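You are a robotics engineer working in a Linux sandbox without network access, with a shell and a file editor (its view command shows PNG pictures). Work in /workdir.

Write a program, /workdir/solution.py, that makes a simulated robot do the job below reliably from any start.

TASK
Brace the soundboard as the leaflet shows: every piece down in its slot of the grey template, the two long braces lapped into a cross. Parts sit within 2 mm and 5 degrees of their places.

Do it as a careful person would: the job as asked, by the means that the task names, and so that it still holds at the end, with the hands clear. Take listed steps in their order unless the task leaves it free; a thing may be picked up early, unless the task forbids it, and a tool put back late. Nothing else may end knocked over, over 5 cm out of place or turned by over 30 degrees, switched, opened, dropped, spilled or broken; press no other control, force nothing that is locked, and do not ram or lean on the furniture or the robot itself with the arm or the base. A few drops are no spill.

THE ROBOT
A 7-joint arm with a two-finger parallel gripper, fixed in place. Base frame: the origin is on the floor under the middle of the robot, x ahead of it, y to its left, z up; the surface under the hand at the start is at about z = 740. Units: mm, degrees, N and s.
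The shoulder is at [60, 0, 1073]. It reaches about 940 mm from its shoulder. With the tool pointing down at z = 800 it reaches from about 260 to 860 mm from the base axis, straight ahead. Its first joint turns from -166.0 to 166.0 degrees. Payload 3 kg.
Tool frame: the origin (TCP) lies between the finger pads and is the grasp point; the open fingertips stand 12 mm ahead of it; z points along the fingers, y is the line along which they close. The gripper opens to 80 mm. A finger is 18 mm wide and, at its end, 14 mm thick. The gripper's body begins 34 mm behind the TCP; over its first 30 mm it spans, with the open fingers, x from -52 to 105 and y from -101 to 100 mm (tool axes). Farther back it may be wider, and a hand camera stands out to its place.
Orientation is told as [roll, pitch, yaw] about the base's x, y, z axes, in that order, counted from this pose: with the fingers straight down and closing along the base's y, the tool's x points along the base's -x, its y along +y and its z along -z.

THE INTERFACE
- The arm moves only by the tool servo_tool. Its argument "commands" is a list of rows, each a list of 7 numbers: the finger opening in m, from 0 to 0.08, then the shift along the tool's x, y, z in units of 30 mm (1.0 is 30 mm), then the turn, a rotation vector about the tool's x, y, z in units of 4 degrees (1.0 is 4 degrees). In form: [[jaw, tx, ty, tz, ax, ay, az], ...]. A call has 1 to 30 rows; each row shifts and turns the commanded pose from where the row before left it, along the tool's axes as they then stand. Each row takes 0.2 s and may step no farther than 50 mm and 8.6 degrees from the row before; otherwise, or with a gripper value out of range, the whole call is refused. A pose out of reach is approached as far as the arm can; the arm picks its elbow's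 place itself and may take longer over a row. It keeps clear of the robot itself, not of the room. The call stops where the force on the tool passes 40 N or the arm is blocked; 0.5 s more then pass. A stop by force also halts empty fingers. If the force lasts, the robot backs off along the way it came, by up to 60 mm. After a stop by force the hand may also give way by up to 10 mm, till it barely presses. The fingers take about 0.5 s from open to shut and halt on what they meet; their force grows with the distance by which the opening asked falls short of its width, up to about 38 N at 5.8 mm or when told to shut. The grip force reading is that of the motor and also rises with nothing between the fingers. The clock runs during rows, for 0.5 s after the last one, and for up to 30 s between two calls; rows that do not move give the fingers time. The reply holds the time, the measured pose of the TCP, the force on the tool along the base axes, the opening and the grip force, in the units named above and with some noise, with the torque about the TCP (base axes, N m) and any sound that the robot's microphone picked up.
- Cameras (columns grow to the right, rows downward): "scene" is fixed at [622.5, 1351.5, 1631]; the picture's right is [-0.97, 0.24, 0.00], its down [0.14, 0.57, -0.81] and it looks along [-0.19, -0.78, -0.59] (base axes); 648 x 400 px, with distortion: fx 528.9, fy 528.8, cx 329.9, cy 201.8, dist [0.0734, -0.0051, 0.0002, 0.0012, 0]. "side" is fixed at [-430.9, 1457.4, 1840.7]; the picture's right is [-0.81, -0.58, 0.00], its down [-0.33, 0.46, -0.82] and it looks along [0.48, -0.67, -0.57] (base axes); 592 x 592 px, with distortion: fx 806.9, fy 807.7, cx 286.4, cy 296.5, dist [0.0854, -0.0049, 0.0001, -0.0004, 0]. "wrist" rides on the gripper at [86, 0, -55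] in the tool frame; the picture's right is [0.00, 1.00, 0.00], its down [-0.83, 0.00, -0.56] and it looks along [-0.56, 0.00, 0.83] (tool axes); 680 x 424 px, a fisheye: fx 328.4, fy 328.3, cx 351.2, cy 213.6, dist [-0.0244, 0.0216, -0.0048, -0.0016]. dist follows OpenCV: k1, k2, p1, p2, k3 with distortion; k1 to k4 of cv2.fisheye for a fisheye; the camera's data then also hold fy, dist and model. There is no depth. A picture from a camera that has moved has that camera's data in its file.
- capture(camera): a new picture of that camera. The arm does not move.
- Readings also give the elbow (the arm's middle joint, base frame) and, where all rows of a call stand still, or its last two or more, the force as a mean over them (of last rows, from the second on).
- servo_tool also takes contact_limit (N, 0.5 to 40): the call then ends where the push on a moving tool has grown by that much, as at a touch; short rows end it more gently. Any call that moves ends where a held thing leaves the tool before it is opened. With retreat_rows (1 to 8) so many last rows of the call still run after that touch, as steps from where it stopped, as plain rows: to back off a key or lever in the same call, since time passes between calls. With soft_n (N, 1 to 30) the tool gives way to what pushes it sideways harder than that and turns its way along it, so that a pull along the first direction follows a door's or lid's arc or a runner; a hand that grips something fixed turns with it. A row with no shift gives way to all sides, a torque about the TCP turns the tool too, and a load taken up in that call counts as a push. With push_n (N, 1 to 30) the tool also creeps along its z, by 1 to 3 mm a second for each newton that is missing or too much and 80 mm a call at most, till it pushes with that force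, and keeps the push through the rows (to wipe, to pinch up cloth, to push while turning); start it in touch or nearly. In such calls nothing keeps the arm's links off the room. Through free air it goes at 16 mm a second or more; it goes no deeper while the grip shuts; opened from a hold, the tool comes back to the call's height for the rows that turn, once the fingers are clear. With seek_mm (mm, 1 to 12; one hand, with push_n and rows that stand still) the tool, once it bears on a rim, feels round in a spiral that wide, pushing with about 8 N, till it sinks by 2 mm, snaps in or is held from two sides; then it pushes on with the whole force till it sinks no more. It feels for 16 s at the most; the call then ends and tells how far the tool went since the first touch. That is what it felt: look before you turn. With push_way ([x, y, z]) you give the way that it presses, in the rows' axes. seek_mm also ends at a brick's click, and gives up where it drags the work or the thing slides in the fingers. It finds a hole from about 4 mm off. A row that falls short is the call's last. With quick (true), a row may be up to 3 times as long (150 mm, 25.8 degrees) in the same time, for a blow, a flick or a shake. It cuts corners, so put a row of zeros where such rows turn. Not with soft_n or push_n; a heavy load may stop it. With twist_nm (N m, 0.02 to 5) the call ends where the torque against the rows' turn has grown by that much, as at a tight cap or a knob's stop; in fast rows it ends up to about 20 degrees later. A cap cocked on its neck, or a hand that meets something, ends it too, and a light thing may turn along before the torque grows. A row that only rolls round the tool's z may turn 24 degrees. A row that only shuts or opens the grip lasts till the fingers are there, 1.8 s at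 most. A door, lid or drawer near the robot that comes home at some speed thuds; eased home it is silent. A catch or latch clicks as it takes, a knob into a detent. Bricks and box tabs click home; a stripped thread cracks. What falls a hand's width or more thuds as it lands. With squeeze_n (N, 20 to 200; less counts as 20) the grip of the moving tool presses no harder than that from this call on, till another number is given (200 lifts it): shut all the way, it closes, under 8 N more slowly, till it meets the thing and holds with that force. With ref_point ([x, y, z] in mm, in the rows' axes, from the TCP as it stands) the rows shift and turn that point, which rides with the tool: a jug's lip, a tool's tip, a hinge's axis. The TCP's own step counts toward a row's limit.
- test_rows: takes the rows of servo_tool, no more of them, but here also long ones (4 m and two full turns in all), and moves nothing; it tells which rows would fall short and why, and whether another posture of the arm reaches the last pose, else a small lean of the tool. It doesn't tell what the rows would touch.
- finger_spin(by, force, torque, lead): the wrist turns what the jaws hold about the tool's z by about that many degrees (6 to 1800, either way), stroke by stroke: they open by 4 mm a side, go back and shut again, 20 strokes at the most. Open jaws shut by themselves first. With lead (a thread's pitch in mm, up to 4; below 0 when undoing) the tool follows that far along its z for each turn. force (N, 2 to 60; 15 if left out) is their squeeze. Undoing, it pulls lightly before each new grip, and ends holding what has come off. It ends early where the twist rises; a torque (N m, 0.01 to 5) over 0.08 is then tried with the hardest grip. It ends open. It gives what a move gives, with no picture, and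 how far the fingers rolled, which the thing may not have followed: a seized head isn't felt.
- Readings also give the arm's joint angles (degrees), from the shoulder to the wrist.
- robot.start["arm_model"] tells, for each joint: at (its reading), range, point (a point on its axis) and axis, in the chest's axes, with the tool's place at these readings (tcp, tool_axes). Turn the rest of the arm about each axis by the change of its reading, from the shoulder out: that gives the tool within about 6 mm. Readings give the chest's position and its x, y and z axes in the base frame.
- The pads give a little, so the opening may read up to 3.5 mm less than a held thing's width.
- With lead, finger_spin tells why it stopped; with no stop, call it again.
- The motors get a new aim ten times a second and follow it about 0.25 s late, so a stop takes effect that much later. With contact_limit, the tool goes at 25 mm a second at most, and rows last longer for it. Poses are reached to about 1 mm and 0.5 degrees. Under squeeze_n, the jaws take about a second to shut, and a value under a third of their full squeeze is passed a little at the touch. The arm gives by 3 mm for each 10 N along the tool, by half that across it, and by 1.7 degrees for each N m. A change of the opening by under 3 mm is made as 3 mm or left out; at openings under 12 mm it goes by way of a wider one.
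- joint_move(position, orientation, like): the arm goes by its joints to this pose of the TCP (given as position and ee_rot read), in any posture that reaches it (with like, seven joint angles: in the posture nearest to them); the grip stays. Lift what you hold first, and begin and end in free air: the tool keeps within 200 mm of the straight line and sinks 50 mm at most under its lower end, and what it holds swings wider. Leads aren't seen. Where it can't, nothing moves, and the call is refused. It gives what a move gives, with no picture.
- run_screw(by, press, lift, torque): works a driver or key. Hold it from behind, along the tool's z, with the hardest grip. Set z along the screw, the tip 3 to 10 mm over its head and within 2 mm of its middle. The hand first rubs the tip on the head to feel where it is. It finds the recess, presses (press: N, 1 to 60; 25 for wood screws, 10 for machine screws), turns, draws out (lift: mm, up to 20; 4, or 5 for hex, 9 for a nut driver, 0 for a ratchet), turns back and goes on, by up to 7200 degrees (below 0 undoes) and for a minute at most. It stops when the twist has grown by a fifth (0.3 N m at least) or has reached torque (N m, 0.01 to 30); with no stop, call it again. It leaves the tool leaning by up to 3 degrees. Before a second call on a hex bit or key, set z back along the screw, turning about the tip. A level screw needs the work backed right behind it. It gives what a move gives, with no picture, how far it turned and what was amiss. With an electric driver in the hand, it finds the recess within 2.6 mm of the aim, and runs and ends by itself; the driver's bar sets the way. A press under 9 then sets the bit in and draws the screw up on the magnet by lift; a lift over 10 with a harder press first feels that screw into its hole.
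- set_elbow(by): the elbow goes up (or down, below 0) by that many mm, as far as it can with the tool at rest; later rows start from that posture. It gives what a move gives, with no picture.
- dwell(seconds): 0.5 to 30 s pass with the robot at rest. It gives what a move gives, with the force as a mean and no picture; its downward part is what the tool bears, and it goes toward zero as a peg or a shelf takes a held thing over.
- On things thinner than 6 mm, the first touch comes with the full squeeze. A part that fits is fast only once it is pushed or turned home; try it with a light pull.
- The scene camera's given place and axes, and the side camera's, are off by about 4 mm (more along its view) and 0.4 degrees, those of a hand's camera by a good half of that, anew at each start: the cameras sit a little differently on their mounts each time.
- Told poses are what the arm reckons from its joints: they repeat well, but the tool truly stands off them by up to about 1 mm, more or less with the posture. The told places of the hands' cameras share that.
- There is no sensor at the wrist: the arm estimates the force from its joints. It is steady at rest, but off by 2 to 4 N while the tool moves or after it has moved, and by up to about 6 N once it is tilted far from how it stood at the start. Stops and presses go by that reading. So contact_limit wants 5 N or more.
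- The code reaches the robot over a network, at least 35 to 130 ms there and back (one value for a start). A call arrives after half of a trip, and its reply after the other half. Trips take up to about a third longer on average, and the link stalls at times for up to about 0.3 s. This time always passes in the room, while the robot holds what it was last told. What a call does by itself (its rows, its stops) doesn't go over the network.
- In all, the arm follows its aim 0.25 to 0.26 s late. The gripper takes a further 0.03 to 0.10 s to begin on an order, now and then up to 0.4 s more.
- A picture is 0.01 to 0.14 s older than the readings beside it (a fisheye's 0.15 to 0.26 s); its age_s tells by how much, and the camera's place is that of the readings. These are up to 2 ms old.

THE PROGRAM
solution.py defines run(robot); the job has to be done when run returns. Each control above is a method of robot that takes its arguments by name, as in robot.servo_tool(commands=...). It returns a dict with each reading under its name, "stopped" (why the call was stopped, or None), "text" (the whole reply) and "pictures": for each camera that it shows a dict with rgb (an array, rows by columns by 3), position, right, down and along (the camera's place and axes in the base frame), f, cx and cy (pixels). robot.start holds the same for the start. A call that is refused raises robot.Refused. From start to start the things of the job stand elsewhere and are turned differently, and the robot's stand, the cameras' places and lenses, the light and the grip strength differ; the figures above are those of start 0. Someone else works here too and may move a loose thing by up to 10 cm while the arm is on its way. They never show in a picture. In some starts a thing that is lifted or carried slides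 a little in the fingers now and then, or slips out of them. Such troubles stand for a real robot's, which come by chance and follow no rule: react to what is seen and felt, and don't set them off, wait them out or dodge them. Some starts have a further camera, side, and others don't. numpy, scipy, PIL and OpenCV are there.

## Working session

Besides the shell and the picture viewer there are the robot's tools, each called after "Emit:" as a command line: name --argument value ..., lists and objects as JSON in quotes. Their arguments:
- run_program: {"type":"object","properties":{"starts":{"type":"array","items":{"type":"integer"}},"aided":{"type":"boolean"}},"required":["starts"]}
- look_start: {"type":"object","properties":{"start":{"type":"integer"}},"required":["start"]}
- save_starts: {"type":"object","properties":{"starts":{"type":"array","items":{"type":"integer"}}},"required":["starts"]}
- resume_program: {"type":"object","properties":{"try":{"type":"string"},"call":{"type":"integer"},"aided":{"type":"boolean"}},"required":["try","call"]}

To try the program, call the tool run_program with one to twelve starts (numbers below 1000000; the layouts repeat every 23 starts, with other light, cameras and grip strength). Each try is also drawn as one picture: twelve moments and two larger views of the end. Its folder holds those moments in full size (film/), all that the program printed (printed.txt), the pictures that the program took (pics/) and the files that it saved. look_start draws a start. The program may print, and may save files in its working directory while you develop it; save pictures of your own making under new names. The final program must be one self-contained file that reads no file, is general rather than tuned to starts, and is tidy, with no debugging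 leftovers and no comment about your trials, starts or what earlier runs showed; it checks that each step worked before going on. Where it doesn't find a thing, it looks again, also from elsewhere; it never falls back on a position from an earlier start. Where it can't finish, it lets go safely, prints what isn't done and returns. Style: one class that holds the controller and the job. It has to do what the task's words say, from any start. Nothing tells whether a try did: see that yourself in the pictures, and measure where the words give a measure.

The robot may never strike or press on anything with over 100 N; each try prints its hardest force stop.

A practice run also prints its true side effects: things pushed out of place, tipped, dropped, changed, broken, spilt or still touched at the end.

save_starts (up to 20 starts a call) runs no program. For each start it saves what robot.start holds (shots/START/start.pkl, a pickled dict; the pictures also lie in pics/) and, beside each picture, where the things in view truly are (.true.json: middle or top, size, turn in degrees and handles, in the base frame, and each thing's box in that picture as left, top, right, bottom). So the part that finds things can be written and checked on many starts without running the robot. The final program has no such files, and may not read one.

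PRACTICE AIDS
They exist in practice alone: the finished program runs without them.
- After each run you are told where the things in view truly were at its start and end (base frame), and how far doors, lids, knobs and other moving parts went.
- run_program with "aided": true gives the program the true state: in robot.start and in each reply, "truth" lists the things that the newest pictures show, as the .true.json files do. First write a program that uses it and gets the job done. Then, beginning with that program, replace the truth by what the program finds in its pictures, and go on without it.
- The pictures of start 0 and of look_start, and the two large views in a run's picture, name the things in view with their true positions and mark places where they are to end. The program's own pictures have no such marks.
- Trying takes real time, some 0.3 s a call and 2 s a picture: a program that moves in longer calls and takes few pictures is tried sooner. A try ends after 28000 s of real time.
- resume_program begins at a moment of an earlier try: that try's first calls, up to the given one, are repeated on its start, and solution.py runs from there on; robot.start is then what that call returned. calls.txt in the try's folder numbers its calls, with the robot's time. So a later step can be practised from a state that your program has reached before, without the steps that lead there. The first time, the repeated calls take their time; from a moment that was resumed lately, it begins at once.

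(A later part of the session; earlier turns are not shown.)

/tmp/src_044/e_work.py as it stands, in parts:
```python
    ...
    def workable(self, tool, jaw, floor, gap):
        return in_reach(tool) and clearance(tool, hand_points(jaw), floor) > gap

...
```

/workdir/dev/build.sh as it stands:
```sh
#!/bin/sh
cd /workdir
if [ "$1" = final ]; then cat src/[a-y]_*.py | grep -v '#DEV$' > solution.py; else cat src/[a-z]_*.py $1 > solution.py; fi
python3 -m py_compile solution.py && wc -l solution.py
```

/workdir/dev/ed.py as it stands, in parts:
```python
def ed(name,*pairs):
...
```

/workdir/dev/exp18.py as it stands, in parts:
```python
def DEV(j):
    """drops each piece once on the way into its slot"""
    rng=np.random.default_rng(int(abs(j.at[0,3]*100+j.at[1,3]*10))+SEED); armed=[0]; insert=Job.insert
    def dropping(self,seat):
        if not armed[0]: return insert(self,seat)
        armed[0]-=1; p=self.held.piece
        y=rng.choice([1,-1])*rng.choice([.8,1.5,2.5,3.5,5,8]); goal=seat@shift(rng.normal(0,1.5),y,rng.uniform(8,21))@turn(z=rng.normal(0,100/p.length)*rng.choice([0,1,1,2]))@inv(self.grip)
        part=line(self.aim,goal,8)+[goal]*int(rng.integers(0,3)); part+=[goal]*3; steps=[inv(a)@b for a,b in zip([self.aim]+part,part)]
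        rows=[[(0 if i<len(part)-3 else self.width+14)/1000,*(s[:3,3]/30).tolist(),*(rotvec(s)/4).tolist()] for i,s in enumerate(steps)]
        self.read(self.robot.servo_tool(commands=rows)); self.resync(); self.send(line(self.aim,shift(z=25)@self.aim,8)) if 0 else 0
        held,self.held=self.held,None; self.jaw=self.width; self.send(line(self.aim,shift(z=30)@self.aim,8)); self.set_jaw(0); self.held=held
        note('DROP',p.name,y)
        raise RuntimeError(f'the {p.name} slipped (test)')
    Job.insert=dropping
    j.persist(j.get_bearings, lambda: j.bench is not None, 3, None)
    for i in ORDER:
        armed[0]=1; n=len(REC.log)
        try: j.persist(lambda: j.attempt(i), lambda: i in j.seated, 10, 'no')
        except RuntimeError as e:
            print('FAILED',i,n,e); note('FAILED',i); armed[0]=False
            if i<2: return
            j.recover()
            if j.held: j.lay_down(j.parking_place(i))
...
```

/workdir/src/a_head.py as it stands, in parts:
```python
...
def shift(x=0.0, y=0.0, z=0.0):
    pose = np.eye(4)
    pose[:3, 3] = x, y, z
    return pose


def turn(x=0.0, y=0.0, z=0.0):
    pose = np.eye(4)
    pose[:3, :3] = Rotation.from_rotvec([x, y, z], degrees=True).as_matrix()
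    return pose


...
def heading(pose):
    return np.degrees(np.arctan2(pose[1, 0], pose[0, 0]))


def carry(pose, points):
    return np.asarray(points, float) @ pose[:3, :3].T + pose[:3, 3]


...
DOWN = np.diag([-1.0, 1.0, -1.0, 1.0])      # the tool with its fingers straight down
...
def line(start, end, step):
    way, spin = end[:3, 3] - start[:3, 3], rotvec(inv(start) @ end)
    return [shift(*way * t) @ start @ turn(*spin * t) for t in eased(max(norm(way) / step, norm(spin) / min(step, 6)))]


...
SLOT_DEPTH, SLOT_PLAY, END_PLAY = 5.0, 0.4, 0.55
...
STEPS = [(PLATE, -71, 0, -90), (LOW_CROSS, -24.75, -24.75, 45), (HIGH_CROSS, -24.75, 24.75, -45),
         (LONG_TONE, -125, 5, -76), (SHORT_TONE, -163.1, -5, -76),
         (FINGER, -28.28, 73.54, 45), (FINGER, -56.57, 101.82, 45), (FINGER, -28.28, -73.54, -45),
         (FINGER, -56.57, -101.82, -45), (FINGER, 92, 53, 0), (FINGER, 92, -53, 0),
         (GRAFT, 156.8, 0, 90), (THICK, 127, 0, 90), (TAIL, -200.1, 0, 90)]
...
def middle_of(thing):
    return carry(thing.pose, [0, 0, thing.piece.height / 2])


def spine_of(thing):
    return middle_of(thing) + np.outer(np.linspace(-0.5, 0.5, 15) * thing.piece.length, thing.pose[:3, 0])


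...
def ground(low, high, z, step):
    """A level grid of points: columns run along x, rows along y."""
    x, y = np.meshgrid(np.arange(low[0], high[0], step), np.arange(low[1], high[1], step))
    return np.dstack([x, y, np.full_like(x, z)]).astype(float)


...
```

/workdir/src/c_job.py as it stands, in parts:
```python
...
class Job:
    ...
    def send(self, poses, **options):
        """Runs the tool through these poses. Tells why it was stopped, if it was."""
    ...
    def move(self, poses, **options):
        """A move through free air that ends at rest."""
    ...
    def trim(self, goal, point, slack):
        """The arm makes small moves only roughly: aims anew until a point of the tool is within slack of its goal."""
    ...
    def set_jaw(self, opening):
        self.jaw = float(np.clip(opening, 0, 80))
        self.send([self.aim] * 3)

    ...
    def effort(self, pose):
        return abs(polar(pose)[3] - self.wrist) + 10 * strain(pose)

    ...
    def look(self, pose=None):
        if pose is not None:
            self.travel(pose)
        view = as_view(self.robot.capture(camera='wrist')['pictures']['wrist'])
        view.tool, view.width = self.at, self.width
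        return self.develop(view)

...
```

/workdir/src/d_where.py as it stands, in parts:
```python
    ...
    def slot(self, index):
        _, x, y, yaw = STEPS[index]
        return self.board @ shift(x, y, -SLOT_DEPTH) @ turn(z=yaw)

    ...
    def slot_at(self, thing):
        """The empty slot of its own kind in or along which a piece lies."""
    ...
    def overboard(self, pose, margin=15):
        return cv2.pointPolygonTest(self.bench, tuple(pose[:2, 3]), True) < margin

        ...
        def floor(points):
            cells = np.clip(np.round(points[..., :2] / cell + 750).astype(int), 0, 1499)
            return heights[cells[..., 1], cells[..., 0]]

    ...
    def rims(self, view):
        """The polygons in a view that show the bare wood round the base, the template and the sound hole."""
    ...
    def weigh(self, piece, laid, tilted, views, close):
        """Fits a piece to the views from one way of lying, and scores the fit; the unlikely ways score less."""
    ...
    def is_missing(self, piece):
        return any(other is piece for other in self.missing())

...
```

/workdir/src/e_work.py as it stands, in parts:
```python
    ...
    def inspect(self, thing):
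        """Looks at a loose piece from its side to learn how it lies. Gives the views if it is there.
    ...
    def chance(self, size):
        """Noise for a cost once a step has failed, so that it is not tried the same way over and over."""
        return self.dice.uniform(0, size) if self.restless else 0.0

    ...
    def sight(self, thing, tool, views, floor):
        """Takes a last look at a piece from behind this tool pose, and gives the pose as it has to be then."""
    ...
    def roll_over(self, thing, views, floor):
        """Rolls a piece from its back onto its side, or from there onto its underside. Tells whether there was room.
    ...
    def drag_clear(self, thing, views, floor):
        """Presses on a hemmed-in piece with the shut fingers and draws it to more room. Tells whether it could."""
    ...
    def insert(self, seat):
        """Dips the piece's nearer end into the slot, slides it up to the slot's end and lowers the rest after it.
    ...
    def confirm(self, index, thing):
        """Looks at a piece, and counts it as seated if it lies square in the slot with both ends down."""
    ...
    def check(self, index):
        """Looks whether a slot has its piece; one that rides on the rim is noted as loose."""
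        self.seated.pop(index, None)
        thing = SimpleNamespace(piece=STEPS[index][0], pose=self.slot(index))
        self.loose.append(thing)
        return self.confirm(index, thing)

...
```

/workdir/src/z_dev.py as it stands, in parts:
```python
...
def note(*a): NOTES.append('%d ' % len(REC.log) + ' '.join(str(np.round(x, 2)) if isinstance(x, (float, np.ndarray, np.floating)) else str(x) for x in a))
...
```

```bash
cd /workdir; cat src/c_job.py; cat dev/lib.py; cat dev/s18.py; cat dev/exp17.py
```

```text
# ---------------------------------------------------------------- the job

class Job:
    """The controller and the job. A step that goes wrong raises RuntimeError; it is then tried afresh."""

    def __init__(self, robot):
        self.robot = robot
        self.jaw = 80.0
        self.table = 740.0
        self.mount = np.eye(4)          # how the hand camera truly sits, against how it is told to
        self.board = self.leaflet = self.colours = self.bare = self.bench = None
        self.loose, self.clutter, self.strays, self.seated = [], [], [], {}
        self.drops, self.refuted = [], []       # where pieces fell, and where one was wrongly thought to lie
        self.held = self.grip = None    # the thing in the fingers and its pose in the tool's frame
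        self.trust = 0.0                # how much speaks for the names given to the two cross braces
        self.restless, self.dice = False, np.random.default_rng(0)
        self.read(robot.start)
        self.resync()

    # ------------------------------------------------------------ moving

    def read(self, reply):
        self.at = shift(*reply['position']) @ DOWN
        self.at[:3, :3] = Rotation.from_euler('xyz', reply['ee_rot'], degrees=True).as_matrix() @ DOWN[:3, :3]
        self.width, self.twist, self.wrist = reply['grip_width'], reply['joint angles'][2], -reply['joint angles'][6]

    def resync(self):
        self.aim, self.doubt = self.at.copy(), np.eye(6) * 1e3

    def learn(self):
        """Rows add up on a commanded pose that is never told; readings in free air refine our copy of it.

        Tells whether the reading was near enough to that pose to be trusted.
        """
        effect = np.eye(6)
        effect[:3, 3:] = np.radians(np.cross(np.eye(3), self.aim[:3, 3])).T
        error = np.r_[self.at[:3, 3] - self.aim[:3, 3], rotvec(self.at @ inv(self.aim))]
        doubt = effect @ self.doubt @ effect.T + np.diag(np.square([0.05] * 3 + [0.03] * 3))
        weight = inv(doubt + np.diag(np.square([0.35] * 3 + [0.2] * 3)))
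        if error @ weight @ error > 80 or norm(error[:3]) > 10:
            note('   short', error, polar(self.at), stretch(self.aim))  #DEV
            return False
        self.aim = nudge(inv(effect) @ doubt @ weight @ error) @ self.aim
        self.doubt = inv(effect) @ (doubt - doubt @ weight @ doubt) @ inv(effect).T
        return True

    def send(self, poses, **options):
        """Runs the tool through these poses. Tells why it was stopped, if it was."""
        for first in range(0, len(poses), 30):
            part = poses[first:first + 30]
            steps = [inv(a) @ b for a, b in zip([self.aim] + part, part)]
            rows = [[self.jaw / 1000, *(s[:3, 3] / 30).tolist(), *(rotvec(s) / 4).tolist()] for s in steps]
            try:
                reply = self.robot.servo_tool(commands=rows, **options)
            except self.robot.Refused as refusal:
                raise RuntimeError(f'a move was refused ({refusal})') from refusal
            self.read(reply)
            if reply['stopped']:
                self.resync()
                if self.held and self.width < 3:
                    raise RuntimeError(f'the {self.held.piece.name} slipped out of the fingers')
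                return reply['stopped']
            self.aim = part[-1]
        return None

    def move(self, poses, **options):
        """A move through free air that ends at rest."""
        stopped = self.send(poses + poses[-1:] * 2, **options)
        if stopped:
            raise RuntimeError(stopped)
        if not self.learn():
            self.send([shift(z=z) @ self.aim for z in (2, 4, 2, 0, 0, 0)])      # the arm catches up only while it moves
            if not self.learn():
                self.resync()
                raise RuntimeError('the arm fell short of a pose')

    def trim(self, goal, point, slack):
        """The arm makes small moves only roughly: aims anew until a point of the tool is within slack of its goal."""
        for count in range(16):
            error = carry(inv(goal) @ self.at, point) - point
            if (abs(error) < np.multiply(slack, 1 + count / 12)).all():
                break
            wander = 0.7 * np.multiply(slack, np.sin(count * np.array([2.1, 1.3, 2.9])))
            self.send([self.aim @ shift(*(wander - 0.8 * error))] * 3)
        note('   trim', count, error, rotvec(inv(goal) @ self.at))  #DEV

    def set_jaw(self, opening):
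        self.jaw = float(np.clip(opening, 0, 80))
        self.send([self.aim] * 3)

    def raise_elbow(self):
        """The elbow drifts sideways and down as the wrist turns: brings it back up."""
        if abs(self.twist) > 30:
            with suppress(self.robot.Refused):
                self.read(self.robot.set_elbow(by=400))
                self.resync()

    def unwind(self):
        """Takes the hand high up and there brings an upper arm that has twisted round back to its plain posture."""
        start = polar(self.aim, self.wrist)
        up, out = start.copy(), np.array([start[0], 560, self.table + 400, 0, 0, 0])
        up[1:3] = min(start[1], 560), out[2]
        self.send(arc([start, up, out], 24))
        with suppress(self.robot.Refused):
            self.read(self.robot.joint_move(position=unpolar(*out)[:3, 3].tolist(), orientation=[0, 0, out[0]],
                                            like=[out[0], 5, 0, 115, 0, 70, 0]))
        self.resync()

    def body(self):
        points = hand_points(max(self.jaw, self.width))
        return np.vstack([points, carry(self.grip, self.held.piece.points)]) if self.held else points

    def travel(self, goal):
        """Goes up as far as needed, round the shoulder, nearer to it where the leaflet is in the way, and down."""
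        self.raise_elbow()
        floor, body = self.terrain(self.things(), 9), self.body()
        start, end = polar(self.aim, self.wrist), polar(goal)
        routes, step = [], 24 if self.held else 44
        for limit in sorted({min(r, max(start[1], end[1])) for r in (900, 780, 700, 640, 580, 520, 440, 360)}):
            stations = np.array([start, start, end, end])
            stations[1:3, 1] = np.minimum(stations[1:3, 1], limit)
            poses = [self.aim] + arc(stations, 22)
            cruise = max(pose[2, 3] - clearance(pose, body, floor) for pose in poses) + (13 if self.held else 18)
            stations[:, 2] = np.maximum(stations[:, 2], cruise)
            overboard = self.held is not None and any(self.overboard(pose @ self.grip) for pose in poses)
            poses = arc([start, *stations, end], step) + [goal]
            beyond = max(map(stretch, poses)) > max(712, stretch(self.aim) + 1, stretch(goal) + 1)
            routes.append((cruise + 0.012 * step * len(poses) + 150 * overboard + 200 * beyond, poses))
        self.move(min(routes, key=lambda route: route[0])[1])

    def effort(self, pose):
        return abs(polar(pose)[3] - self.wrist) + 10 * strain(pose)

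    def vantage(self, point, yaws, height, past=0):
        """A clear pose within reach that looks at a point, with the hand turned to one of these headings."""
        floor, body = self.terrain(self.things(), 4), hand_points(80)
        bearing = polar(shift(*point) @ DOWN)[0]
        options = itertools.product((0, 10, 20, 30, 40, -15), (0, 25, 50, 90))
        for lean, extra in sorted(options, key=lambda option: abs(option[0]) + option[1] / 3):
            poses = [shift(*point) @ turn(z=bearing) @ turn(y=-lean) @ turn(z=yaw - bearing)
                     @ shift(past, 0, height + extra) @ DOWN for yaw in yaws]
            poses = [pose for pose in poses if in_reach(pose) and clearance(pose, body, floor) > 10]
            if poses:
                return min(poses, key=lambda pose: self.effort(pose) + self.chance(400))
        return None

    # ------------------------------------------------------------ looking

    def look(self, pose=None):
        if pose is not None:
            self.travel(pose)
        view = as_view(self.robot.capture(camera='wrist')['pictures']['wrist'])
        view.tool, view.width = self.at, self.width
        return self.develop(view)

    def develop(self, view):
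        """Works out what in a picture is wood, pale or dark, and what the fingers hide."""
        view.pose = view.told @ self.mount
        rows, columns = np.indices(view.light.shape)
        gap = view.width / 2 - 0.3
        (_, top), (left, _), (right, _) = project(view, carry(view.tool, [(10, 0, 13), (-9, -gap, 12), (-9, gap, 12)]))
        between = (columns > left) & (columns < right)
        in_lens = np.hypot(columns - view.lens['cx'], rows - view.lens['cy']) < 325
        view.clear = (((rows < top - 8) | between) & in_lens).astype(np.uint8)
        if self.colours is not None:
            mat, grey, spruce, oak = self.colours
            colour = tints(view)
            woody = np.array([grey[1] - mat[1], mat[0] - grey[0], 0])
            glare = np.clip((view.rgb[..., :2].max(2) - 205) / 55, 0, 1)
            wood = (colour - grey) @ woody / ((spruce - grey) @ woody)
            view.wood = (wood + glare * (1 - np.minimum(wood, 0))).astype(np.float32)
            view.mat = (norm((colour - mat)[..., :2], axis=2) / norm((grey - mat)[:2]) < 0.5).astype(np.float32)
            view.dark = np.clip((colour - grey) @ [4.5, 2.7, 0], -0.4, 1.5).astype(np.float32)
            view.painted = (colour[..., 0] - grey[0] > 0.78).astype(np.uint8)
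            oaken = cv2.GaussianBlur((colour - spruce) @ [1, 0, 0.04] / ((oak - spruce) @ [1, 0, 0.04]), (0, 0), 1.0)
            on_oak = np.zeros_like(view.wood)
            for polygon, value in [(flat(BASE, BASE_TOP), 1), (flat(BASE, MAT_TOP), 1), (template_outline(5), 0),
                                   (sound_hole(), 1)]:
                paint(on_oak, project(view, carry(self.board, subdivide(polygon, 10)[0])), value)
            around = cv2.blur(view.light * on_oak, (71, 71)) / (cv2.blur(on_oak, (71, 71)) + 1e-6)
            bright = np.maximum(view.light - around - 0.15, 0) / 0.15
            view.spruce = (view.wood * (1 - on_oak * np.clip(oaken, 0, 1))).astype(np.float32)
            view.pale = (view.wood * (1 - on_oak * np.clip(oaken - bright, 0, 1))).astype(np.float32)
        return view

    def learn_colours(self, view):
        plate = carry(shift(*STEPS[0][1:3], -SLOT_DEPTH) @ turn(z=STEPS[0][3]), ground((-35, -6), (35, 7), 0, 2))
        patches = [subdivide(flat(BASE, MAT_TOP) * [1.1, 1.13, 1], 3)[0], subdivide(template_outline(-10), 3)[0],
                   plate.reshape(-1, 3), subdivide(flat(BASE, BASE_TOP) * [0.97, 0.96, 1], 3)[0]]
        colour, self.colours = tints(view), []
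        for patch in patches:
            pixels = project(view, carry(self.board, patch))[None]
            self.colours.append(np.median(sample(colour, pixels)[sample(view.clear, pixels) > 0], axis=0))

    def fit_board(self, views, spread, reaches):
        """Fits the template and the camera's mount to the slots in these views. Gives the share of rim found."""
        board, mount, change = self.board, self.mount, np.zeros(10)
        for reach in reaches:
            traced = [trace_slots(view, self.board, self.empty_slots(), reach) for view in views]

            def errors(x):
                self.board, self.mount = board @ shift(*x[:3]) @ turn(z=x[3]), mount @ nudge(x[4:])
                for view in views:
                    view.pose = view.told @ self.mount
                return misfits(self.board, traced)

            change = settle(errors, change, spread, 0.4 * reach)
            left = errors(change)
        return (abs(left) < 1).sum() / (sum(edges.visible.sum() for _, edges in traced) + 5)

    def find_board(self):
        """Spots the board in the pictures at hand, or else looks round for it, and then looks at it from above."""
        pictures = self.robot.start['pictures']
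        views = [as_view(pictures[name]) for name in ('scene', 'side') if name in pictures] + [self.look()]
        z = self.table - MAT_TOP
        for bearing in (0, 50, 100, -50, -100, 0):
            matches = [spot_board(view, (-600, -1000), (1000, 1000), z, 8, range(0, 360, 8)) for view in views]
            likeness, board = max(matches, key=lambda match: match[0])
            if likeness > 0.4:
                towards, radius = polar(board @ DOWN)[:2]
                view, middle = self.look(unpolar(towards, radius - 45, z + 250)), board[:2, 3]
                yaws = [heading(board) + half + d for half in (0, 180) for d in range(-8, 9, 2)]
                likeness, self.board = spot_board(view, middle - 330, middle + 330, z, 2.5, yaws)
                if likeness > 0.55:
                    self.learn_colours(view)
                    if self.fit_board([self.develop(view)], [9, 9, 9, 3] + [1e-3] * 6, (5, 4, 3, 2)) > 0.4:
                        return view
                self.board = self.colours = None
            views = [self.look(unpolar(bearing, 380, self.table + 320))]
        raise RuntimeError('the template was not found')

    def survey(self, offset=0.0):
        middle = polar(self.board @ DOWN)[0] + offset
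        stations = [(b, 316) for b in (-54, -18, 18, 54)] + [(b, 600) for b in (56, 28, 0, -28, -56)]
        return [self.look(unpolar(middle + bearing, radius, self.table + 320)) for bearing, radius in stations]

    def feel_template(self):
        """Touches a bare spot of the template with the shut fingers and gives its height."""
        self.jaw = 0.0
        over = self.vantage(carry(self.board, (-32, 0, 0)), [heading(self.board) + 90, heading(self.board) - 90], 40)
        if over is None:
            raise RuntimeError('the template is out of reach')
        self.travel(over)
        self.move(line(over, shift(z=-14) @ over, 8))
        touched = self.send(line(self.aim, shift(z=-50) @ over, 0.8), contact_limit=6)
        self.send([shift(z=-1.5) @ self.aim] * 3)
        height = self.at[2, 3] - 12
        note('   probe', height, REC.log[-1][2]['force'])  #DEV
        self.move(line(self.aim, over, 8))
        self.jaw = 80.0
        if not touched:
            raise RuntimeError('the template was not felt where it was seen')
        return height

    def get_bearings(self):
        """Finds the board, the leaflet and the pieces, and measures on the way how the camera sits."""
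        self.board = self.colours = None
        self.loose, self.clutter = [], []
        views = [self.find_board()]
        views += self.survey()
        self.table = self.board[2, 3] + MAT_TOP
        self.find_leaflet(views)
        spots = [(-40, 0, 0), (-70, 0, 90), (-10, 0, 180), (10, 10, 270)]
        poses = [self.board @ shift(x, y, 75) @ turn(z=yaw) @ DOWN for x, y, yaw in spots]
        poses = [pose for pose in poses if in_reach(pose) and strain(pose) < 10]
        close = [self.look(pose) for pose in sorted(poses, key=lambda pose: polar(pose)[3])]
        spread = [9, 9, 1e-3, 3, 4, 4, 4, 0.5, 0.5, 0.5]        # views from above cannot tell the height: that is felt
        self.fit_board(views[:1] + close, spread, (12, 10, 8, 6, 4))
        if self.fit_board(views + close, spread, (4, 3, 2, 2)) < 0.4:
            raise RuntimeError('the slots were not made out')
        self.fit_board(close, [1e-3, 1e-3, 3] + [1e-3] * 7, (3, 2, 2))
        rise = shift(z=self.feel_template() - self.board[2, 3])
        self.board, self.mount = rise @ self.board, inv(close[0].told) @ rise @ close[0].pose
        self.table = self.board[2, 3] + MAT_TOP
        views = [self.develop(view) for view in views]
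        self.find_leaflet(views)
        self.find_bench(views)
        self.find_pieces(views, self.board[:3, 3], 720)
        self.find_strays()

import sys,pickle,time,glob,json
exec(''.join(open(f).read() for f in sorted(glob.glob('/workdir/src/[a-y]_*.py'))))
np.set_printoptions(suppress=True, linewidth=200, precision=2)
class Dummy:
    def __init__(s,start): s.start=start
def load(run):
    start,log=pickle.load(open(glob.glob(f'/workdir/runs/{run}/log.pkl')[0],'rb')); j=Job(Dummy(start)); views=[]; truths=[]
    for n,(name,kw,r) in enumerate(log):
        if 'position' in r and 'ee_rot' in r: j.read(r)
        if name=='capture':
            p=dict(r['pictures']['wrist']); p['rgb']=cv2.imdecode(p['rgb'],1); v=as_view(p); v.tool,v.width,v.n,v.truth=j.at,j.width,n+1,r.get('truth'); views.append(j.develop(v))
    return j,views,log
def dots(im,px,col,k=1):
    for p in px:
        x,y=int(round((p[0]+.5)*k-.5)),int(round((p[1]+.5)*k-.5))
        if 0<=x<im.shape[1] and 0<=y<im.shape[0]: im[y,x]=col
def sheet(ims,n,name='a'):
    ims=list(ims)
    while len(ims)%n: ims.append(0*ims[0])
    cv2.imwrite(f'/workdir/view/{name}.png',np.vstack([np.hstack(ims[i:i+n]) for i in range(0,len(ims),n)])[...,::-1])
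def grey(m,lo=-.3,hi=1.3): return np.dstack([np.clip((m-lo)/(hi-lo)*255,0,255).astype(np.uint8)]*3)
RUNS={'009_start2':(452.9,261.7,-45),'009_start0':(405,214,-90),'009_start14':(523,261.7,-45),'009_start8':(505,15.3,-90),'009_start5':(593.5,261.7,-45),'009_start19':(487.7,297,-45)}
def calibrated(run):
    import os
    j,V,log=load(run); f=f'/workdir/dev/cal_{run}.pkl'
    if os.path.exists(f): j.board,j.mount=pickle.load(open(f,'rb'))
    else:
        b=RUNS[run]; j.board=shift(b[0],b[1],760)@turn(z=b[2]); j.learn_colours(V[1]); V=[j.develop(v) for v in V]
        j.fit_board(V[1:2],[9,9,9,3]+[1e-3]*6,(5,4,3,2)); U=V[1:2]+V[11:]
        q=j.fit_board(U,[9,9,9,3,3,3,3,.5,.5,.5],(12,10,8,6,4)); U=V[1:]; q=j.fit_board(U,[9,9,9,3,3,3,3,.5,.5,.5],(4,3,3,2,2)); dz=760-j.board[2,3]
        j.board=shift(z=dz)@j.board; j.mount=inv(U[0].told)@shift(z=dz)@U[0].told@j.mount
        print(run,q,dz,j.board[:3,3],heading(j.board),j.mount[:3,3],rotvec(j.mount))
        pickle.dump((j.board,j.mount),open(f,'wb'))
    j.develop(V[1]); j.learn_colours(V[1]); V=[j.develop(v) for v in V]
    T={(t['name'],tuple(t['centre'])):t for v in V for t in (v.truth or [])}
    return j,V,[T[k] for k in sorted(T)]
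NAMES={'dark bridge plate':'bridge plate','flat neck graft':'neck graft'}
def compare(j,T):
    for th in j.loose:
        c=carry(th.pose,[0,0,th.piece.height/2]); t=min(T,key=lambda t:norm(np.array(t['centre'])-c))
        yaw=t['yaw']-(90 if 'plate' in t['name'] else 0); m=360/len(th.piece.twins)
        print('   %-28s %.2f %s d=%s dyaw=%.1f up=%.2f'%(th.piece.name,th.score,'' if NAMES.get(t['name'],t['name'])==th.piece.name else 'WRONG '+t['name'],c-t['centre'],(heading(th.pose)-yaw+m/2)%m-m/2,th.pose[2,2]))
    print('   missing',[p.name for p in j.missing()])
def note(*a): print(*[np.round(x,2) if isinstance(x,(float,np.ndarray,np.floating)) else x for x in a])
def brief(x): return x.piece.name+str(x.pose[:3,3])+' %.1f %.2f'%(heading(x.pose),x.score)
KINDS={k.name:k for k in (PLATE,LOW_CROSS,HIGH_CROSS,LONG_TONE,SHORT_TONE,FINGER,GRAFT,THICK,TAIL,PLATE_REST)}
class Run:
    def __init__(s,name):
        s.dir=glob.glob(f'/workdir/runs/{name}*')[0]; s.start,s.log,s.snaps=pickle.load(open(s.dir+'/log.pkl','rb'))
    def job(s,n,name=None):
        """state at the last traced entry at or before call n"""
        k,nm,b=[x for x in s.snaps if x[0]<=n and name in (None,x[1])][-1]; a,st=pickle.loads(b); j=Job(Dummy(s.start)); vars(j).update(st)
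        if 'bare' not in st: j.bare=pickle.loads(s.snaps[min(6,len(s.snaps)-1)][2])[1]['bare']
        for t in j.things()+([j.held] if j.held else [])+[x for x in a if hasattr(x,'piece')]: t.piece=KINDS[t.piece.name]
        return j,a
    def view(s,j,n):
        r=s.log[n-1][2]; p=dict(r['pictures']['wrist']); p['rgb']=cv2.imread(sorted(glob.glob(s.dir+'/pics/*_wrist.png'),key=lambda f:int(f.split('/')[-1].split('_')[0]))[s.shots().index(n)-len(s.shots())])[...,::-1].copy()
        j.read(([s.start]+[x[2] for x in s.log[:n] if 'ee_rot' in x[2]])[-1]); v=as_view(p); v.tool,v.width,v.truth=j.at,j.width,r.get('truth'); return j.develop(v)
    def shots(s,a=0,b=1e9): return [i+1 for i,x in enumerate(s.log) if x[0]=='capture' and a<=i+1<=b]
def overlay(v,items,k=2,box=None,dim=True):
    im=v.lens['rgb'].copy()
    if dim: im[v.clear==0]=im[v.clear==0]*.6
    im=cv2.resize(im,None,fx=k,fy=k,interpolation=cv2.INTER_CUBIC)
    for pts,col in items: dots(im,project(v,pts),col,k)
    return im if box is None else im[box[1]*k:box[3]*k,box[0]*k:box[2]*k]
def layout(i):
    b,T,L=pickle.load(open('/workdir/dev/layouts2.pkl','rb'))[i]; j=Job(Dummy({'position':[400,0,1000],'ee_rot':[0,0,0],'grip_width':80,'joint angles':[0]*7})); j.board=b; j.leaflet=L if i!=12 else b@shift(0,250,-20)
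    for t in T:
        nm=NAMES.get(t['name'],t['name'])
        if nm in KINDS: j.loose.append(SimpleNamespace(piece=KINDS[nm],pose=shift(*t['centre'][:2],t['foot_top_z'][0])@turn(z=t['yaw']-90*('plate' in nm))))
    j.clutter=[SimpleNamespace(piece=PLATE_REST,pose=at_height(t.pose,740)) for t in j.loose if t.piece is PLATE]
    return j
def replay(R,name,lo=0,hi=1e9):
    """calls each traced entry of a method again on its logged pictures; moves do nothing"""
    for k,nm,b in R.snaps:
        if nm!=name or not lo<=k<=hi: continue
        j,a=R.job(k,name); shots=iter(R.shots(k+1))
        j.look=lambda pose=None,j=j,shots=shots: R.view(j,next(shots)); j.search=lambda p: None
        if name=='inspect': a=[min(j.loose,key=lambda t:norm(t.pose-a[0].pose))]
        print(k,end=' ')
        try: yield j,a,getattr(j,name)(*a)
        except RuntimeError as e: print(e)
import sys,glob,re
for d in sorted(glob.glob('/workdir/runs/'+sys.argv[1]+'*')):
    T=open(d+'/trace.txt').read().replace('top-notched cross brace','X1').replace('bottom-notched cross brace','X2').replace('finger brace','F').split('\n'); out=[]
    for l in T:
        n=l.split(' ')[0]
        if ' DROP' in l: out.append('\n  '+n+' '+l.split('DROP ')[1]+':')
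        elif 'TROUBLE' in l and '(test)' not in l: out.append('!'+re.sub(r'the (\w+ )*?(F|X1|X2|bar|plate|graft|block) ','',l.split('TROUBLE ')[1])[:16].replace(' ','_'))
        elif 'FAILED' in l: out.append('FAILED')
        elif ' lay_down' in l: out.append('park')
        elif ' roll_over' in l: out.append('roll'+l[-5:].strip()[0])
        elif ' drag_clear' in l: out.append('drag'+l[-5:].strip()[0])
        elif ' pick ' in l: out.append('pk')
        elif 'aim_at_slot' in l and l.endswith('None'): out.append('slid')
        elif ' inspect' in l and l.endswith('None'): out.append('gone')
        elif ' insert' in l: out.append('in' if l.endswith('True') else 'NOTIN')
        elif ' check' in l: out.append('ok'+n if l.endswith('True') else 'no')
        elif " missing ['" in l: out.append('m')
        elif ' rubbed' in l: out.append('rub'+l.split()[2])
        elif 'passed its limit' in l and 'stop:' in l: out.append('FORCE'+n)
    s=' '.join(out).replace(' m m m m','').replace('no pk in ok','A').replace('no pk park pk in ok','B').replace('no rollF pk park rollT pk in ok','C').replace('no rollT pk in ok','D')
    L=[x for x in s.split('\n') if not re.match(r'.*: (A|B|C|D|ok)\d+( pk| park)* *$',x) or len(sys.argv)>2]
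    print(d.split('/')[-1],'drops',s.count('\n'),'\n'.join(L))
def DEV(j):
    RUN,N,NAME,I=CASE
    at,w,tw,wr=j.at,j.width,j.twist,j.wrist; restore(j,RUN,N,NAME); j.at,j.width,j.twist,j.wrist=at,w,tw,wr; j.resync()
    if NAME=='recover': j.recover()
    try: j.persist(lambda: j.attempt(I), lambda: I in j.seated, 12, 'no')
    except RuntimeError as e: print(e)
CASE=('041_start138',688,'attempt',10)
```

```bash
cd /workdir; python3 dev/s18.py 046 | cut -c1-420; ls runs | grep 046; cat runs/046*/printed.txt | head -30
```

```text
046_start320 drops 14 pk 
  52 bridge plate -8.0: FORCE72 rub-0.2 pk 
  87 X1 0.8: m A123 pk 
  138 X2 0.8: pk in ok172 pk 
  186 long tone bar -1.5: rollT pk in ok235 pk 
  249 short tone bar -3.5: pk in ok281 pk 
  297 F 3.5: pk in ok335 pk 
  352 F -1.5: rollF pk park rollT rollT pk in ok428 pk 
  443 F -8.0: pk in ok476 pk !slipped_out_of_t rollT pk 
  531 F 2.5: m ok543 pk 
  557 F -5.0: m no gone gone m no FORCE615 pk slid park gone m ok637 pk 
  652 F -5.0: pk in ok683 pk 
  699 neck graft -0.8: pk park pk in ok749 pk 
  763 thick cross bar -5.0: pk in ok798 pk 
  812 tail block 5.0: pk in ok846
046_start322 drops 14 pk 
  48 bridge plate 0.8: pk 
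  77 X1 -1.5: rollT rollT rollT rollT rollT pk in ok184 pk 
  199 X2 3.5: rollF pk park rollT pk in ok260 pk 
  274 long tone bar -0.8: pk in ok307 pk 
  322 short tone bar -2.5: rollT !the_fingers_did_ rollT rollT rollT pk in ok431 pk 
  445 F 5.0: pk in ok477 pk 
  492 F -0.8: m ok504 pk 
  519 F -0.8: pk in ok550 pk 
  566 F 5.0: pk in ok607 pk 
  622 F -1.5: FORCE642 !the_fingers_did_ pk 
  661 F 1.5: rollT rollT !stopped_in_row_2 rollT pk in ok755 pk 
  777 neck graft 2.5: dragT gone FORCE848 dragT gone FORCE883 dragT gone FORCE918 dragT gone FORCE953 dragT FAILED pk 
  977 thick cross bar 0.8: m B1039 pk 
  1053 tail block -1.5:
046_start324 drops 14 pk 
  52 bridge plate -5.0: FORCE70 rub0.4 pk 
  86 X1 -3.5: pk in ok120 pk park pk 
  151 X2 -3.5: pk in ok186 pk 
  200 long tone bar 3.5: rollT pk park pk in ok264 pk 
  278 short tone bar 2.5: rollF FORCE302 dragT gone rollF FORCE329 dragT gone rollF FORCE360 dragT gone !does_not_lie_as_ !does_not_lie_as_ rollF pk FAILED park pk 
  425 F -5.0: pk in ok463 pk 
  477 F -2.5: pk in ok510 pk park pk 
  538 F -1.5: rollT rollT rollT rollT rollT pk in ok647 pk 
  661 F -5.0: pk in ok697 pk 
  711 F 5.0: pk in ok749 pk 
  764 F 2.5: pk in ok806 pk 
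  820 neck graft -8.0: pk park pk in ok868 pk 
  884 thick cross bar 1.5: m no gone dragT no gone gone m no gone gone m no gone m no rollF FORCE993 FORCE994 dragT gone m no rollF FORCE1030 FORCE1031 FORCE1032 !stopped_in_row_1 FORCE1033 rollF dragT rollF pk FAILED park pk 
  1088 tail block 2.5: pk park pk in ok1139
046_start327 drops 14 pk park pk 
  74 bridge plate -2.5: rub0.2 pk 
  108 X1 -8.0: pk in ok139 pk 
  154 X2 -1.5: gone pk park pk in ok233 pk park pk 
  261 long tone bar -0.8: m A299 pk park pk 
  330 short tone bar -1.5: rollT rollT rollT gone gone rollT pk in ok432 pk 
  446 F 0.8: rollT rollT pk in ok501 gone pk 
  527 F 8.0: pk in ok559 pk 
  574 F -0.8: m ok586 pk 
  600 F -5.0: pk in ok633 pk 
  648 F -0.8: rollT !does_not_lie_as_ pk in ok702 pk 
  716 F 0.8: m ok728 pk park pk 
  764 neck graft 5.0: pk in ok805 pk 
  819 thick cross bar 3.5: rollF pk park rollT pk in ok878 pk 
  892 tail block 1.5: pk in ok924
046_start329 drops 2 pk slid park pk 
  71 bridge plate -5.0: FORCE88 rub2.2 dragT gone rub2.3 dragT gone pk 
  170 X1 -1.5: rollT rollT rollT rollT rollT rollT rollT rollT rollT FAILED
046_start333 drops 14 pk 
  60 bridge plate -0.8: rub-0.3 pk 
  91 X1 8.0: pk in ok124 pk 
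  140 X2 2.5: pk in ok179 pk 
  194 long tone bar -8.0: pk in ok225 pk 
  240 short tone bar -3.5: rollF dragT gone rollF pk park rollT rollT pk in ok335 pk 
  349 F 1.5: pk in ok381 pk 
  396 F 5.0: pk in ok431 pk 
  446 F 2.5: pk in ok477 pk 
  492 F -1.5: rollT rollT rollT rollT pk in ok577 pk 
  591 F 5.0: pk in ok630 pk 
  645 F -0.8: !does_not_lie_as_ !does_not_lie_as_ pk in ok694 pk park pk 
  730 neck graft 2.5: pk park pk in ok780 pk 
  794 thick cross bar 3.5: m no rollF FORCE832 !the_fingers_did_ pk 
  850 tail block -0.8: rollF pk park rollT pk in ok907
046_start320
046_start322
046_start324
046_start327
046_start329
046_start333
calls 846 cpu 76 seated 14
FAILED 11 755 the neck graft slipped (test)
calls 1067 cpu 130 seated 13
FAILED 4 264 the short tone bar does not lie as it seemed to
FAILED 12 868 stopped in row 1: the force on the tool passed its limit at 40 N (the readings are from after the stop); the commanded pose is now the measured one
calls 1139 cpu 145 seated 12
calls 924 cpu 85 seated 14
FAILED 1 153 the top-notched cross brace slipped (test)
calls 320 cpu 61 seated 1
calls 907 cpu 100 seated 14
```

```bash
cd /workdir; grep -h -B3 -A3 "rubbed" runs/046_start320/trace.txt runs/046_start324/trace.txt runs/046_start329/trace.txt runs/046_start327/trace.txt runs/046_start333/trace.txt | cut -c1-200; sed -n '/^777/,/^860/p' runs/046_start322/trace.txt | cut -c1-170 | tail -22
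```

```text
67    ends [3.85 3.13] [-0.59 -8.8 ] 14.42
70    pressed 2.3 [-1.1, -1.9, 9.6]
72    stop: stopped in row 10: the force on the tool passed its limit at 40 N (the readings are from a z=771.9 w=79.9 [-0.7, -0.8, 6.5]
72    rubbed -0.2 [-0.7, -0.8, 6.5]
75    side top-notched cross brace(265.8 569.1 740.1 36.5)0.87 [0. 0. 1.]
75    trust 0.8
75 inspect top-notched cross brace(265.8 569.1 740.1 36.5)0.87 -> .
--
66    ends [2.74 2.36] [-0.7  -5.49] 12.28
68    pressed 2.8 [-2.9, -3.2, 11.2]
70    stop: stopped in row 4: the force on the tool passed its limit at 40 N (the readings are from af z=772.6 w=80.1 [0.8, -1.4, 2.0]
70    rubbed 0.4 [0.8, -1.4, 2.0]
74    side top-notched cross brace(247.9 463.3 740.0 47.4)0.83 [ 0. -0.  1.]
74    trust 0.79
74 inspect top-notched cross brace(247.9 463.3 740.0 47.4)0.83 -> .
--
85    ends [3.53 2.52] [-0.36 -4.46] 12.53
87    pressed 2.5 [-1.2, -1.6, 8.0]
88    stop: stopped in row 18: the force on the tool passed its limit at 40 N (the readings are from a z=774.2 w=80.1 [1.7, 2.2, -0.3]
88    rubbed 2.2 [1.7, 2.2, -0.3]
91    in slot bridge plate(402.2 311.7 756.6 -135.1)0.54
91    side bridge plate(402.3 313.8 758.2 -133.4)0.81 [ 0.  -0.1  1. ]
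93    in slot bridge plate(401.0 313.2 759.0 -133.7)0.54
--
116 inspect bridge plate(401.0 311.9 759.9 -134.7)0.73 -> .
116    ends [7.87 1.94] [ 0.82 -0.81] 2.67
118    pressed 2.6 [-1.4, -1.3, 11.7]
120    rubbed 2.3 [3.2, -3.8, 10.0]
124    in slot bridge plate(402.2 312.1 757.0 -135.0)0.55
124    side bridge plate(401.7 312.2 757.9 -132.8)0.73 [-0.03 -0.08  1.  ]
126    in slot bridge plate(401.7 313.1 758.0 -134.5)0.60
--
89 inspect bridge plate(541.8 313.6 759.9 -135.4)0.71 -> .
89    ends [4.91 4.92] [ 0.16 -2.65] 0.45
91    pressed 2.7 [-4.0, -2.7, 8.4]
93    rubbed 0.2 [1.6, -2.6, 2.5]
96    side top-notched cross brace(415.7 491.3 739.9 41.7)0.84 [0. 0. 1.]
96    trust 0.8
96 inspect top-notched cross brace(415.7 491.3 739.9 41.7)0.84 -> .
--
72 inspect bridge plate(607.0 86.9 757.9 -179.6)0.80 -> .
72    ends [3.58 1.54] [-2.33 -0.35] 0.97
74    pressed 2.7 [-3.0, 0.5, 9.9]
76    rubbed -0.3 [-10.8, -0.7, 8.0]
79    side top-notched cross brace(568.6 313.7 740.3 -0.3)0.86 [0. 0. 1.]
79    trust 0.8
79 inspect top-notched cross brace(568.6 313.7 740.3 -0.3)0.86 -> .
1039    in slot thick cross bar(406.1 88.1 755.5 -0.7)0.92
1039 inspect thick cross bar(406.1 88.1 755.5 -0.7)0.92 -> .
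1039    ends [ 2.02 -0.86] [0.43 0.4 ] 1.14
1039 check 12 -> True
1041    side tail block(482.8 653.5 739.7 88.1)0.93 [-0.  0.  1.]
1041 inspect tail block(482.8 653.5 739.7 88.1)0.93 -> .
1043    along [0.52 0.05 0.06] -0.82 0.81 dz -0.19
1045    trim 0 [ 0.38  0.59 -0.36] [0.11 0.1  0.17]
1046    trim 0 [ 0.35 -0.11  0.44] [0.11 0.1  0.17]
1047    width 13.4 14.0 axis 1 [ 57.1  778.57 767.4   30.    -0.1    0.1 ]
1048 pick tail block(482.8 654.1 739.8 87.3)0.93 . . . -> None
1050    in hand [ 1.05 -0.22 -1.1 ] [ 0.03 -0.98  0.09] 0.95
1050    grip [-0.71 -0.22 27.56] slot [-0.24 -0.1  -0.08] -0.11 0.88
1050 aim_at_slot 13 (405.7 414.8 754.9 -0.0) -> (405.5 414.7 754.8 -0.1)
1053 DROP tail block -1.5
1053 attempt TROUBLE the tail block slipped (test)
1064 find_pieces . . 240 -> None
1064    missing []
1064 recover -> None
1067    in slot tail block(405.4 414.4 754.1 -0.0)0.93
1067 inspect tail block(405.4 414.4 754.1 -0.0)0.93 -> .
1067    ends [-0.92 -0.6 ] [-0.33 -0.42] 0.36
```

```bash
cd /workdir; cp -r src dev/src_046; cat > /tmp/e.py <<'EOF'
import sys; sys.path.insert(0,'/workdir/dev')
from ed import ed
ed('d',
'''        """The pose that suits a piece in its slot best: down in it, or with either end or both riding high."""
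        piece, best = STEPS[index][0], SimpleNamespace(score=0.0)
''','''        """The pose that suits a piece in its slot best: down in it, riding high, or wedged between the rims."""
        piece, fits = STEPS[index][0], []
''',
'''            if score > best.score:
                best = SimpleNamespace(piece=piece, pose=pose, score=score, level=None)
        return best
''','''            fits.append(SimpleNamespace(piece=piece, pose=pose, score=score, level=None))
        gap = piece.width + 2 * SLOT_PLAY
        for lean, side in itertools.product((15, 40, 65) if len(views) > 1 else (), (1, -1)):
            sunk = gap * np.sin(np.radians(lean))
            if sunk < 10:
                rim = self.slot(index) @ shift(0, side * gap / 2, SLOT_DEPTH) @ turn(-side * lean)
                fits.append(self.weigh(piece, rim @ shift(0, -side * piece.width / 2, -sunk), True, views, True))
        return max(fits, key=lambda fit: fit.score)
''')
ed('e',
'''    def inspect(self, thing):''','''    def inspect(self, thing, felt=False):''',
'''        Unless it lies plainly on the mat or in a slot, it is looked at from elsewhere too.''',
'''        Unless it lies plainly on the mat, or in the slot that it was felt to go into, it gets a second look.''',
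'''            if found.score > 0.68:
                break
''','''            if found.score > 0.68 and (felt or len(views) > 1):
                break
''',
'''    def confirm(self, index, thing):''','''    def confirm(self, index, thing, felt=False):''',
'''        if not self.inspect(thing) or self.slot_at(thing) != index:''','''        if not self.inspect(thing, felt) or self.slot_at(thing) != index:''',
'''            down = askew < 4 and ends.max() < 2.5 and norm(local[:2, 3]) < 1.9
''','''            down = askew < 4 and ends.max() < 2.5 and norm(local[:2, 3]) < 1.9 and (felt or thing.score > 0.68)
''',
'''    def check(self, index):''','''    def check(self, index, felt=False):''',
'''        return self.confirm(index, thing)

    def recover''','''        return self.confirm(index, thing, felt)

    def recover''',
'''            if not self.check(index) and self.is_missing(thing.piece):''','''            if not self.check(index, True) and self.is_missing(thing.piece):''',
'''                self.check(index)

    def withdraw''','''                self.check(index, True)

    def withdraw''',
'''        if thing.pose[2, 2] < 0.7 and self.roll_over(thing, views, floor):
''','''        on_mat = middle_of(thing)[2] < self.table + 12
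        if thing.pose[2, 2] < 0.7 and (on_mat or self.chance(1) > 0.8) and self.roll_over(thing, views, floor):
''',
'''            home = shift(*(slot - thing.pose)[:2, 3]) @ pressed
            spiral = [shift(a / 5 * np.cos(a), a / 5 * np.sin(a)) @ home for a in np.arange(0, 19, 0.5)]
''','''            home = shift(*(slot - thing.pose)[:2, 3]) @ pressed @ turn(z=heading(inv(slot) @ thing.pose))
            spiral = [shift(a / 5 * np.cos(a), a / 5 * np.sin(a)) @ home @ turn(z=a / 12 * np.sin(2.4 * a))
                      for a in np.arange(0, 19, 0.5)]
''',
('''    def drag_clear(self, thing, views, floor):''','''    def aim_at_slot'''),
'''    def drag_clear(self, thing, views, floor):
        """Presses on a hemmed-in piece with the shut fingers and draws it to more room. Tells whether it could.

        One that leans into a hollow is pressed level and drawn away from it.
        """
        piece, frame = thing.piece, shift(*middle_of(thing)) @ turn(z=heading(thing.pose))
        half, topples = np.array([piece.length / 2 + 22, 30]), thing.pose[2, 2] > 0.7 and piece.height > piece.width
        room, spine = carry(frame, ground(-half, half + 1, 0, 3).reshape(-1, 3)), spine_of(thing)
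        roll = (np.degrees(np.arctan2(thing.pose[2, 1], thing.pose[2, 2])) + 45) % 90 - 45

        def crowding(angle):
            way, sideways = (frame @ turn(z=angle))[:3, 0] * 30, np.sin(np.radians(angle))
            crowded = np.mean([floor(room + way * share) > room[:, 2] - 2 for share in (0.3, 0.6, 1)])
            crowded += np.mean([(floor(spine + way * share) > spine[:, 2]).any() for share in (0.2, 0.4, 0.6, 0.8, 1)])
            crowded += 0.1 * (np.ptp(floor(spine + way)) > 3) + 0.15 * topples * abs(sideways)
            crowded -= np.clip(roll / 20, -1, 1) ** 3 * sideways
            return crowded + self.overboard(shift(*way) @ frame) + self.chance(0.1), way

        way = min(map(crowding, range(0, 360, 30)), key=lambda option: option[0])[1]
        centre = shift(z=piece.height / 2)
        levelled = SimpleNamespace(piece=piece, pose=thing.pose @ centre @ turn(-roll) @ inv(centre))
        tools = [(hold.cost + abs(pitch) / 4 + abs(edge) / 3,
                  hold.frame @ turn(z=yaw) @ turn(y=pitch) @ shift(edge, 0, 12) @ DOWN)
                 for hold in holds_on(levelled) for yaw in range(0, 360, 15)
                 for pitch, edge in ((0, 0), (0, 6), (20, -9), (-20, 9))]
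        tools.sort(key=lambda option: option[0] + self.effort(option[1]) / 50 + self.chance(3))
        tool = next((tool for _, tool in tools
                     if all(workable(shift(*way * share) @ tool, 0, floor, -1) for share in (0, 0.3, 0.6, 1))), None)
        if tool is None:
            return False
        tool = self.sight(thing, tool, views, floor)
        self.set_jaw(0)
        above = tool @ shift(z=-9)
        self.move(line(self.aim, above, 10))
        self.trim(above, np.zeros(3), (1, 1, 0.4))
        self.send(line(self.aim, self.aim @ shift(z=9), 1.5), contact_limit=12)
        note('   drag', roll, carry(inv(frame), frame[:3, 3] + way), self.at[2, 3] - tool[2, 3], REC.log[-1][2]['force'])  #DEV
        start = self.at
        self.send(line(self.aim, shift(*way) @ self.aim, 3), contact_limit=20)
        note('   dragged', (self.at - start)[:3, 3], REC.log[-1][2]['force'])  #DEV
        thing.pose = shift(*(self.at - start)[:2, 3]) @ levelled.pose
        self.move(line(self.aim, self.aim @ shift(z=-25), 6))
        return True

''')
EOF
cat dev/ed.py; python3 /tmp/e.py; sed -n '/def drag_clear/,/def aim_at_slot/p' src/e_work.py | tail -8; grep -n "def aim_at_slot" src/e_work.py
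```

```text
def ed(name,*pairs):
    import glob
    p=glob.glob(f'/workdir/src/{name}_*.py')[0]; s=open(p).read()
    for a,b in zip(pairs[::2],pairs[1::2]):
        if isinstance(a,tuple):
            i=s.index(a[0]); k=s.index(a[1],i+1); s=s[:i]+b+s[k:]
        else:
            assert s.count(a)==1,(s.count(a),a); s=s.replace(a,b)
    open(p,'w').write(s)
        start = self.at
        self.send(line(self.aim, shift(*way) @ self.aim, 3), contact_limit=20)
        note('   dragged', (self.at - start)[:3, 3], REC.log[-1][2]['force'])  #DEV
        thing.pose = shift(*(self.at - start)[:2, 3]) @ levelled.pose
        self.move(line(self.aim, self.aim @ shift(z=-25), 6))
        return True

    def aim_at_slot(self, index, seat):
309:    def aim_at_slot(self, index, seat):
```

```bash
cd /workdir; sed -i 's/^SEED=0/SEED=1/; s/rng.choice(\[.8,1.5,2.5,3.5,5,8\])/rng.choice([.8,1.5,2,2.5,3.5,5])/; s/i in j.seated, 10, /i in j.seated, 14, /' dev/exp18.py; dev/build.sh dev/exp18.py; awk 'length>120' src/[a-e]*.py | grep -v '#DEV'
```

```text
1811 solution.py
```

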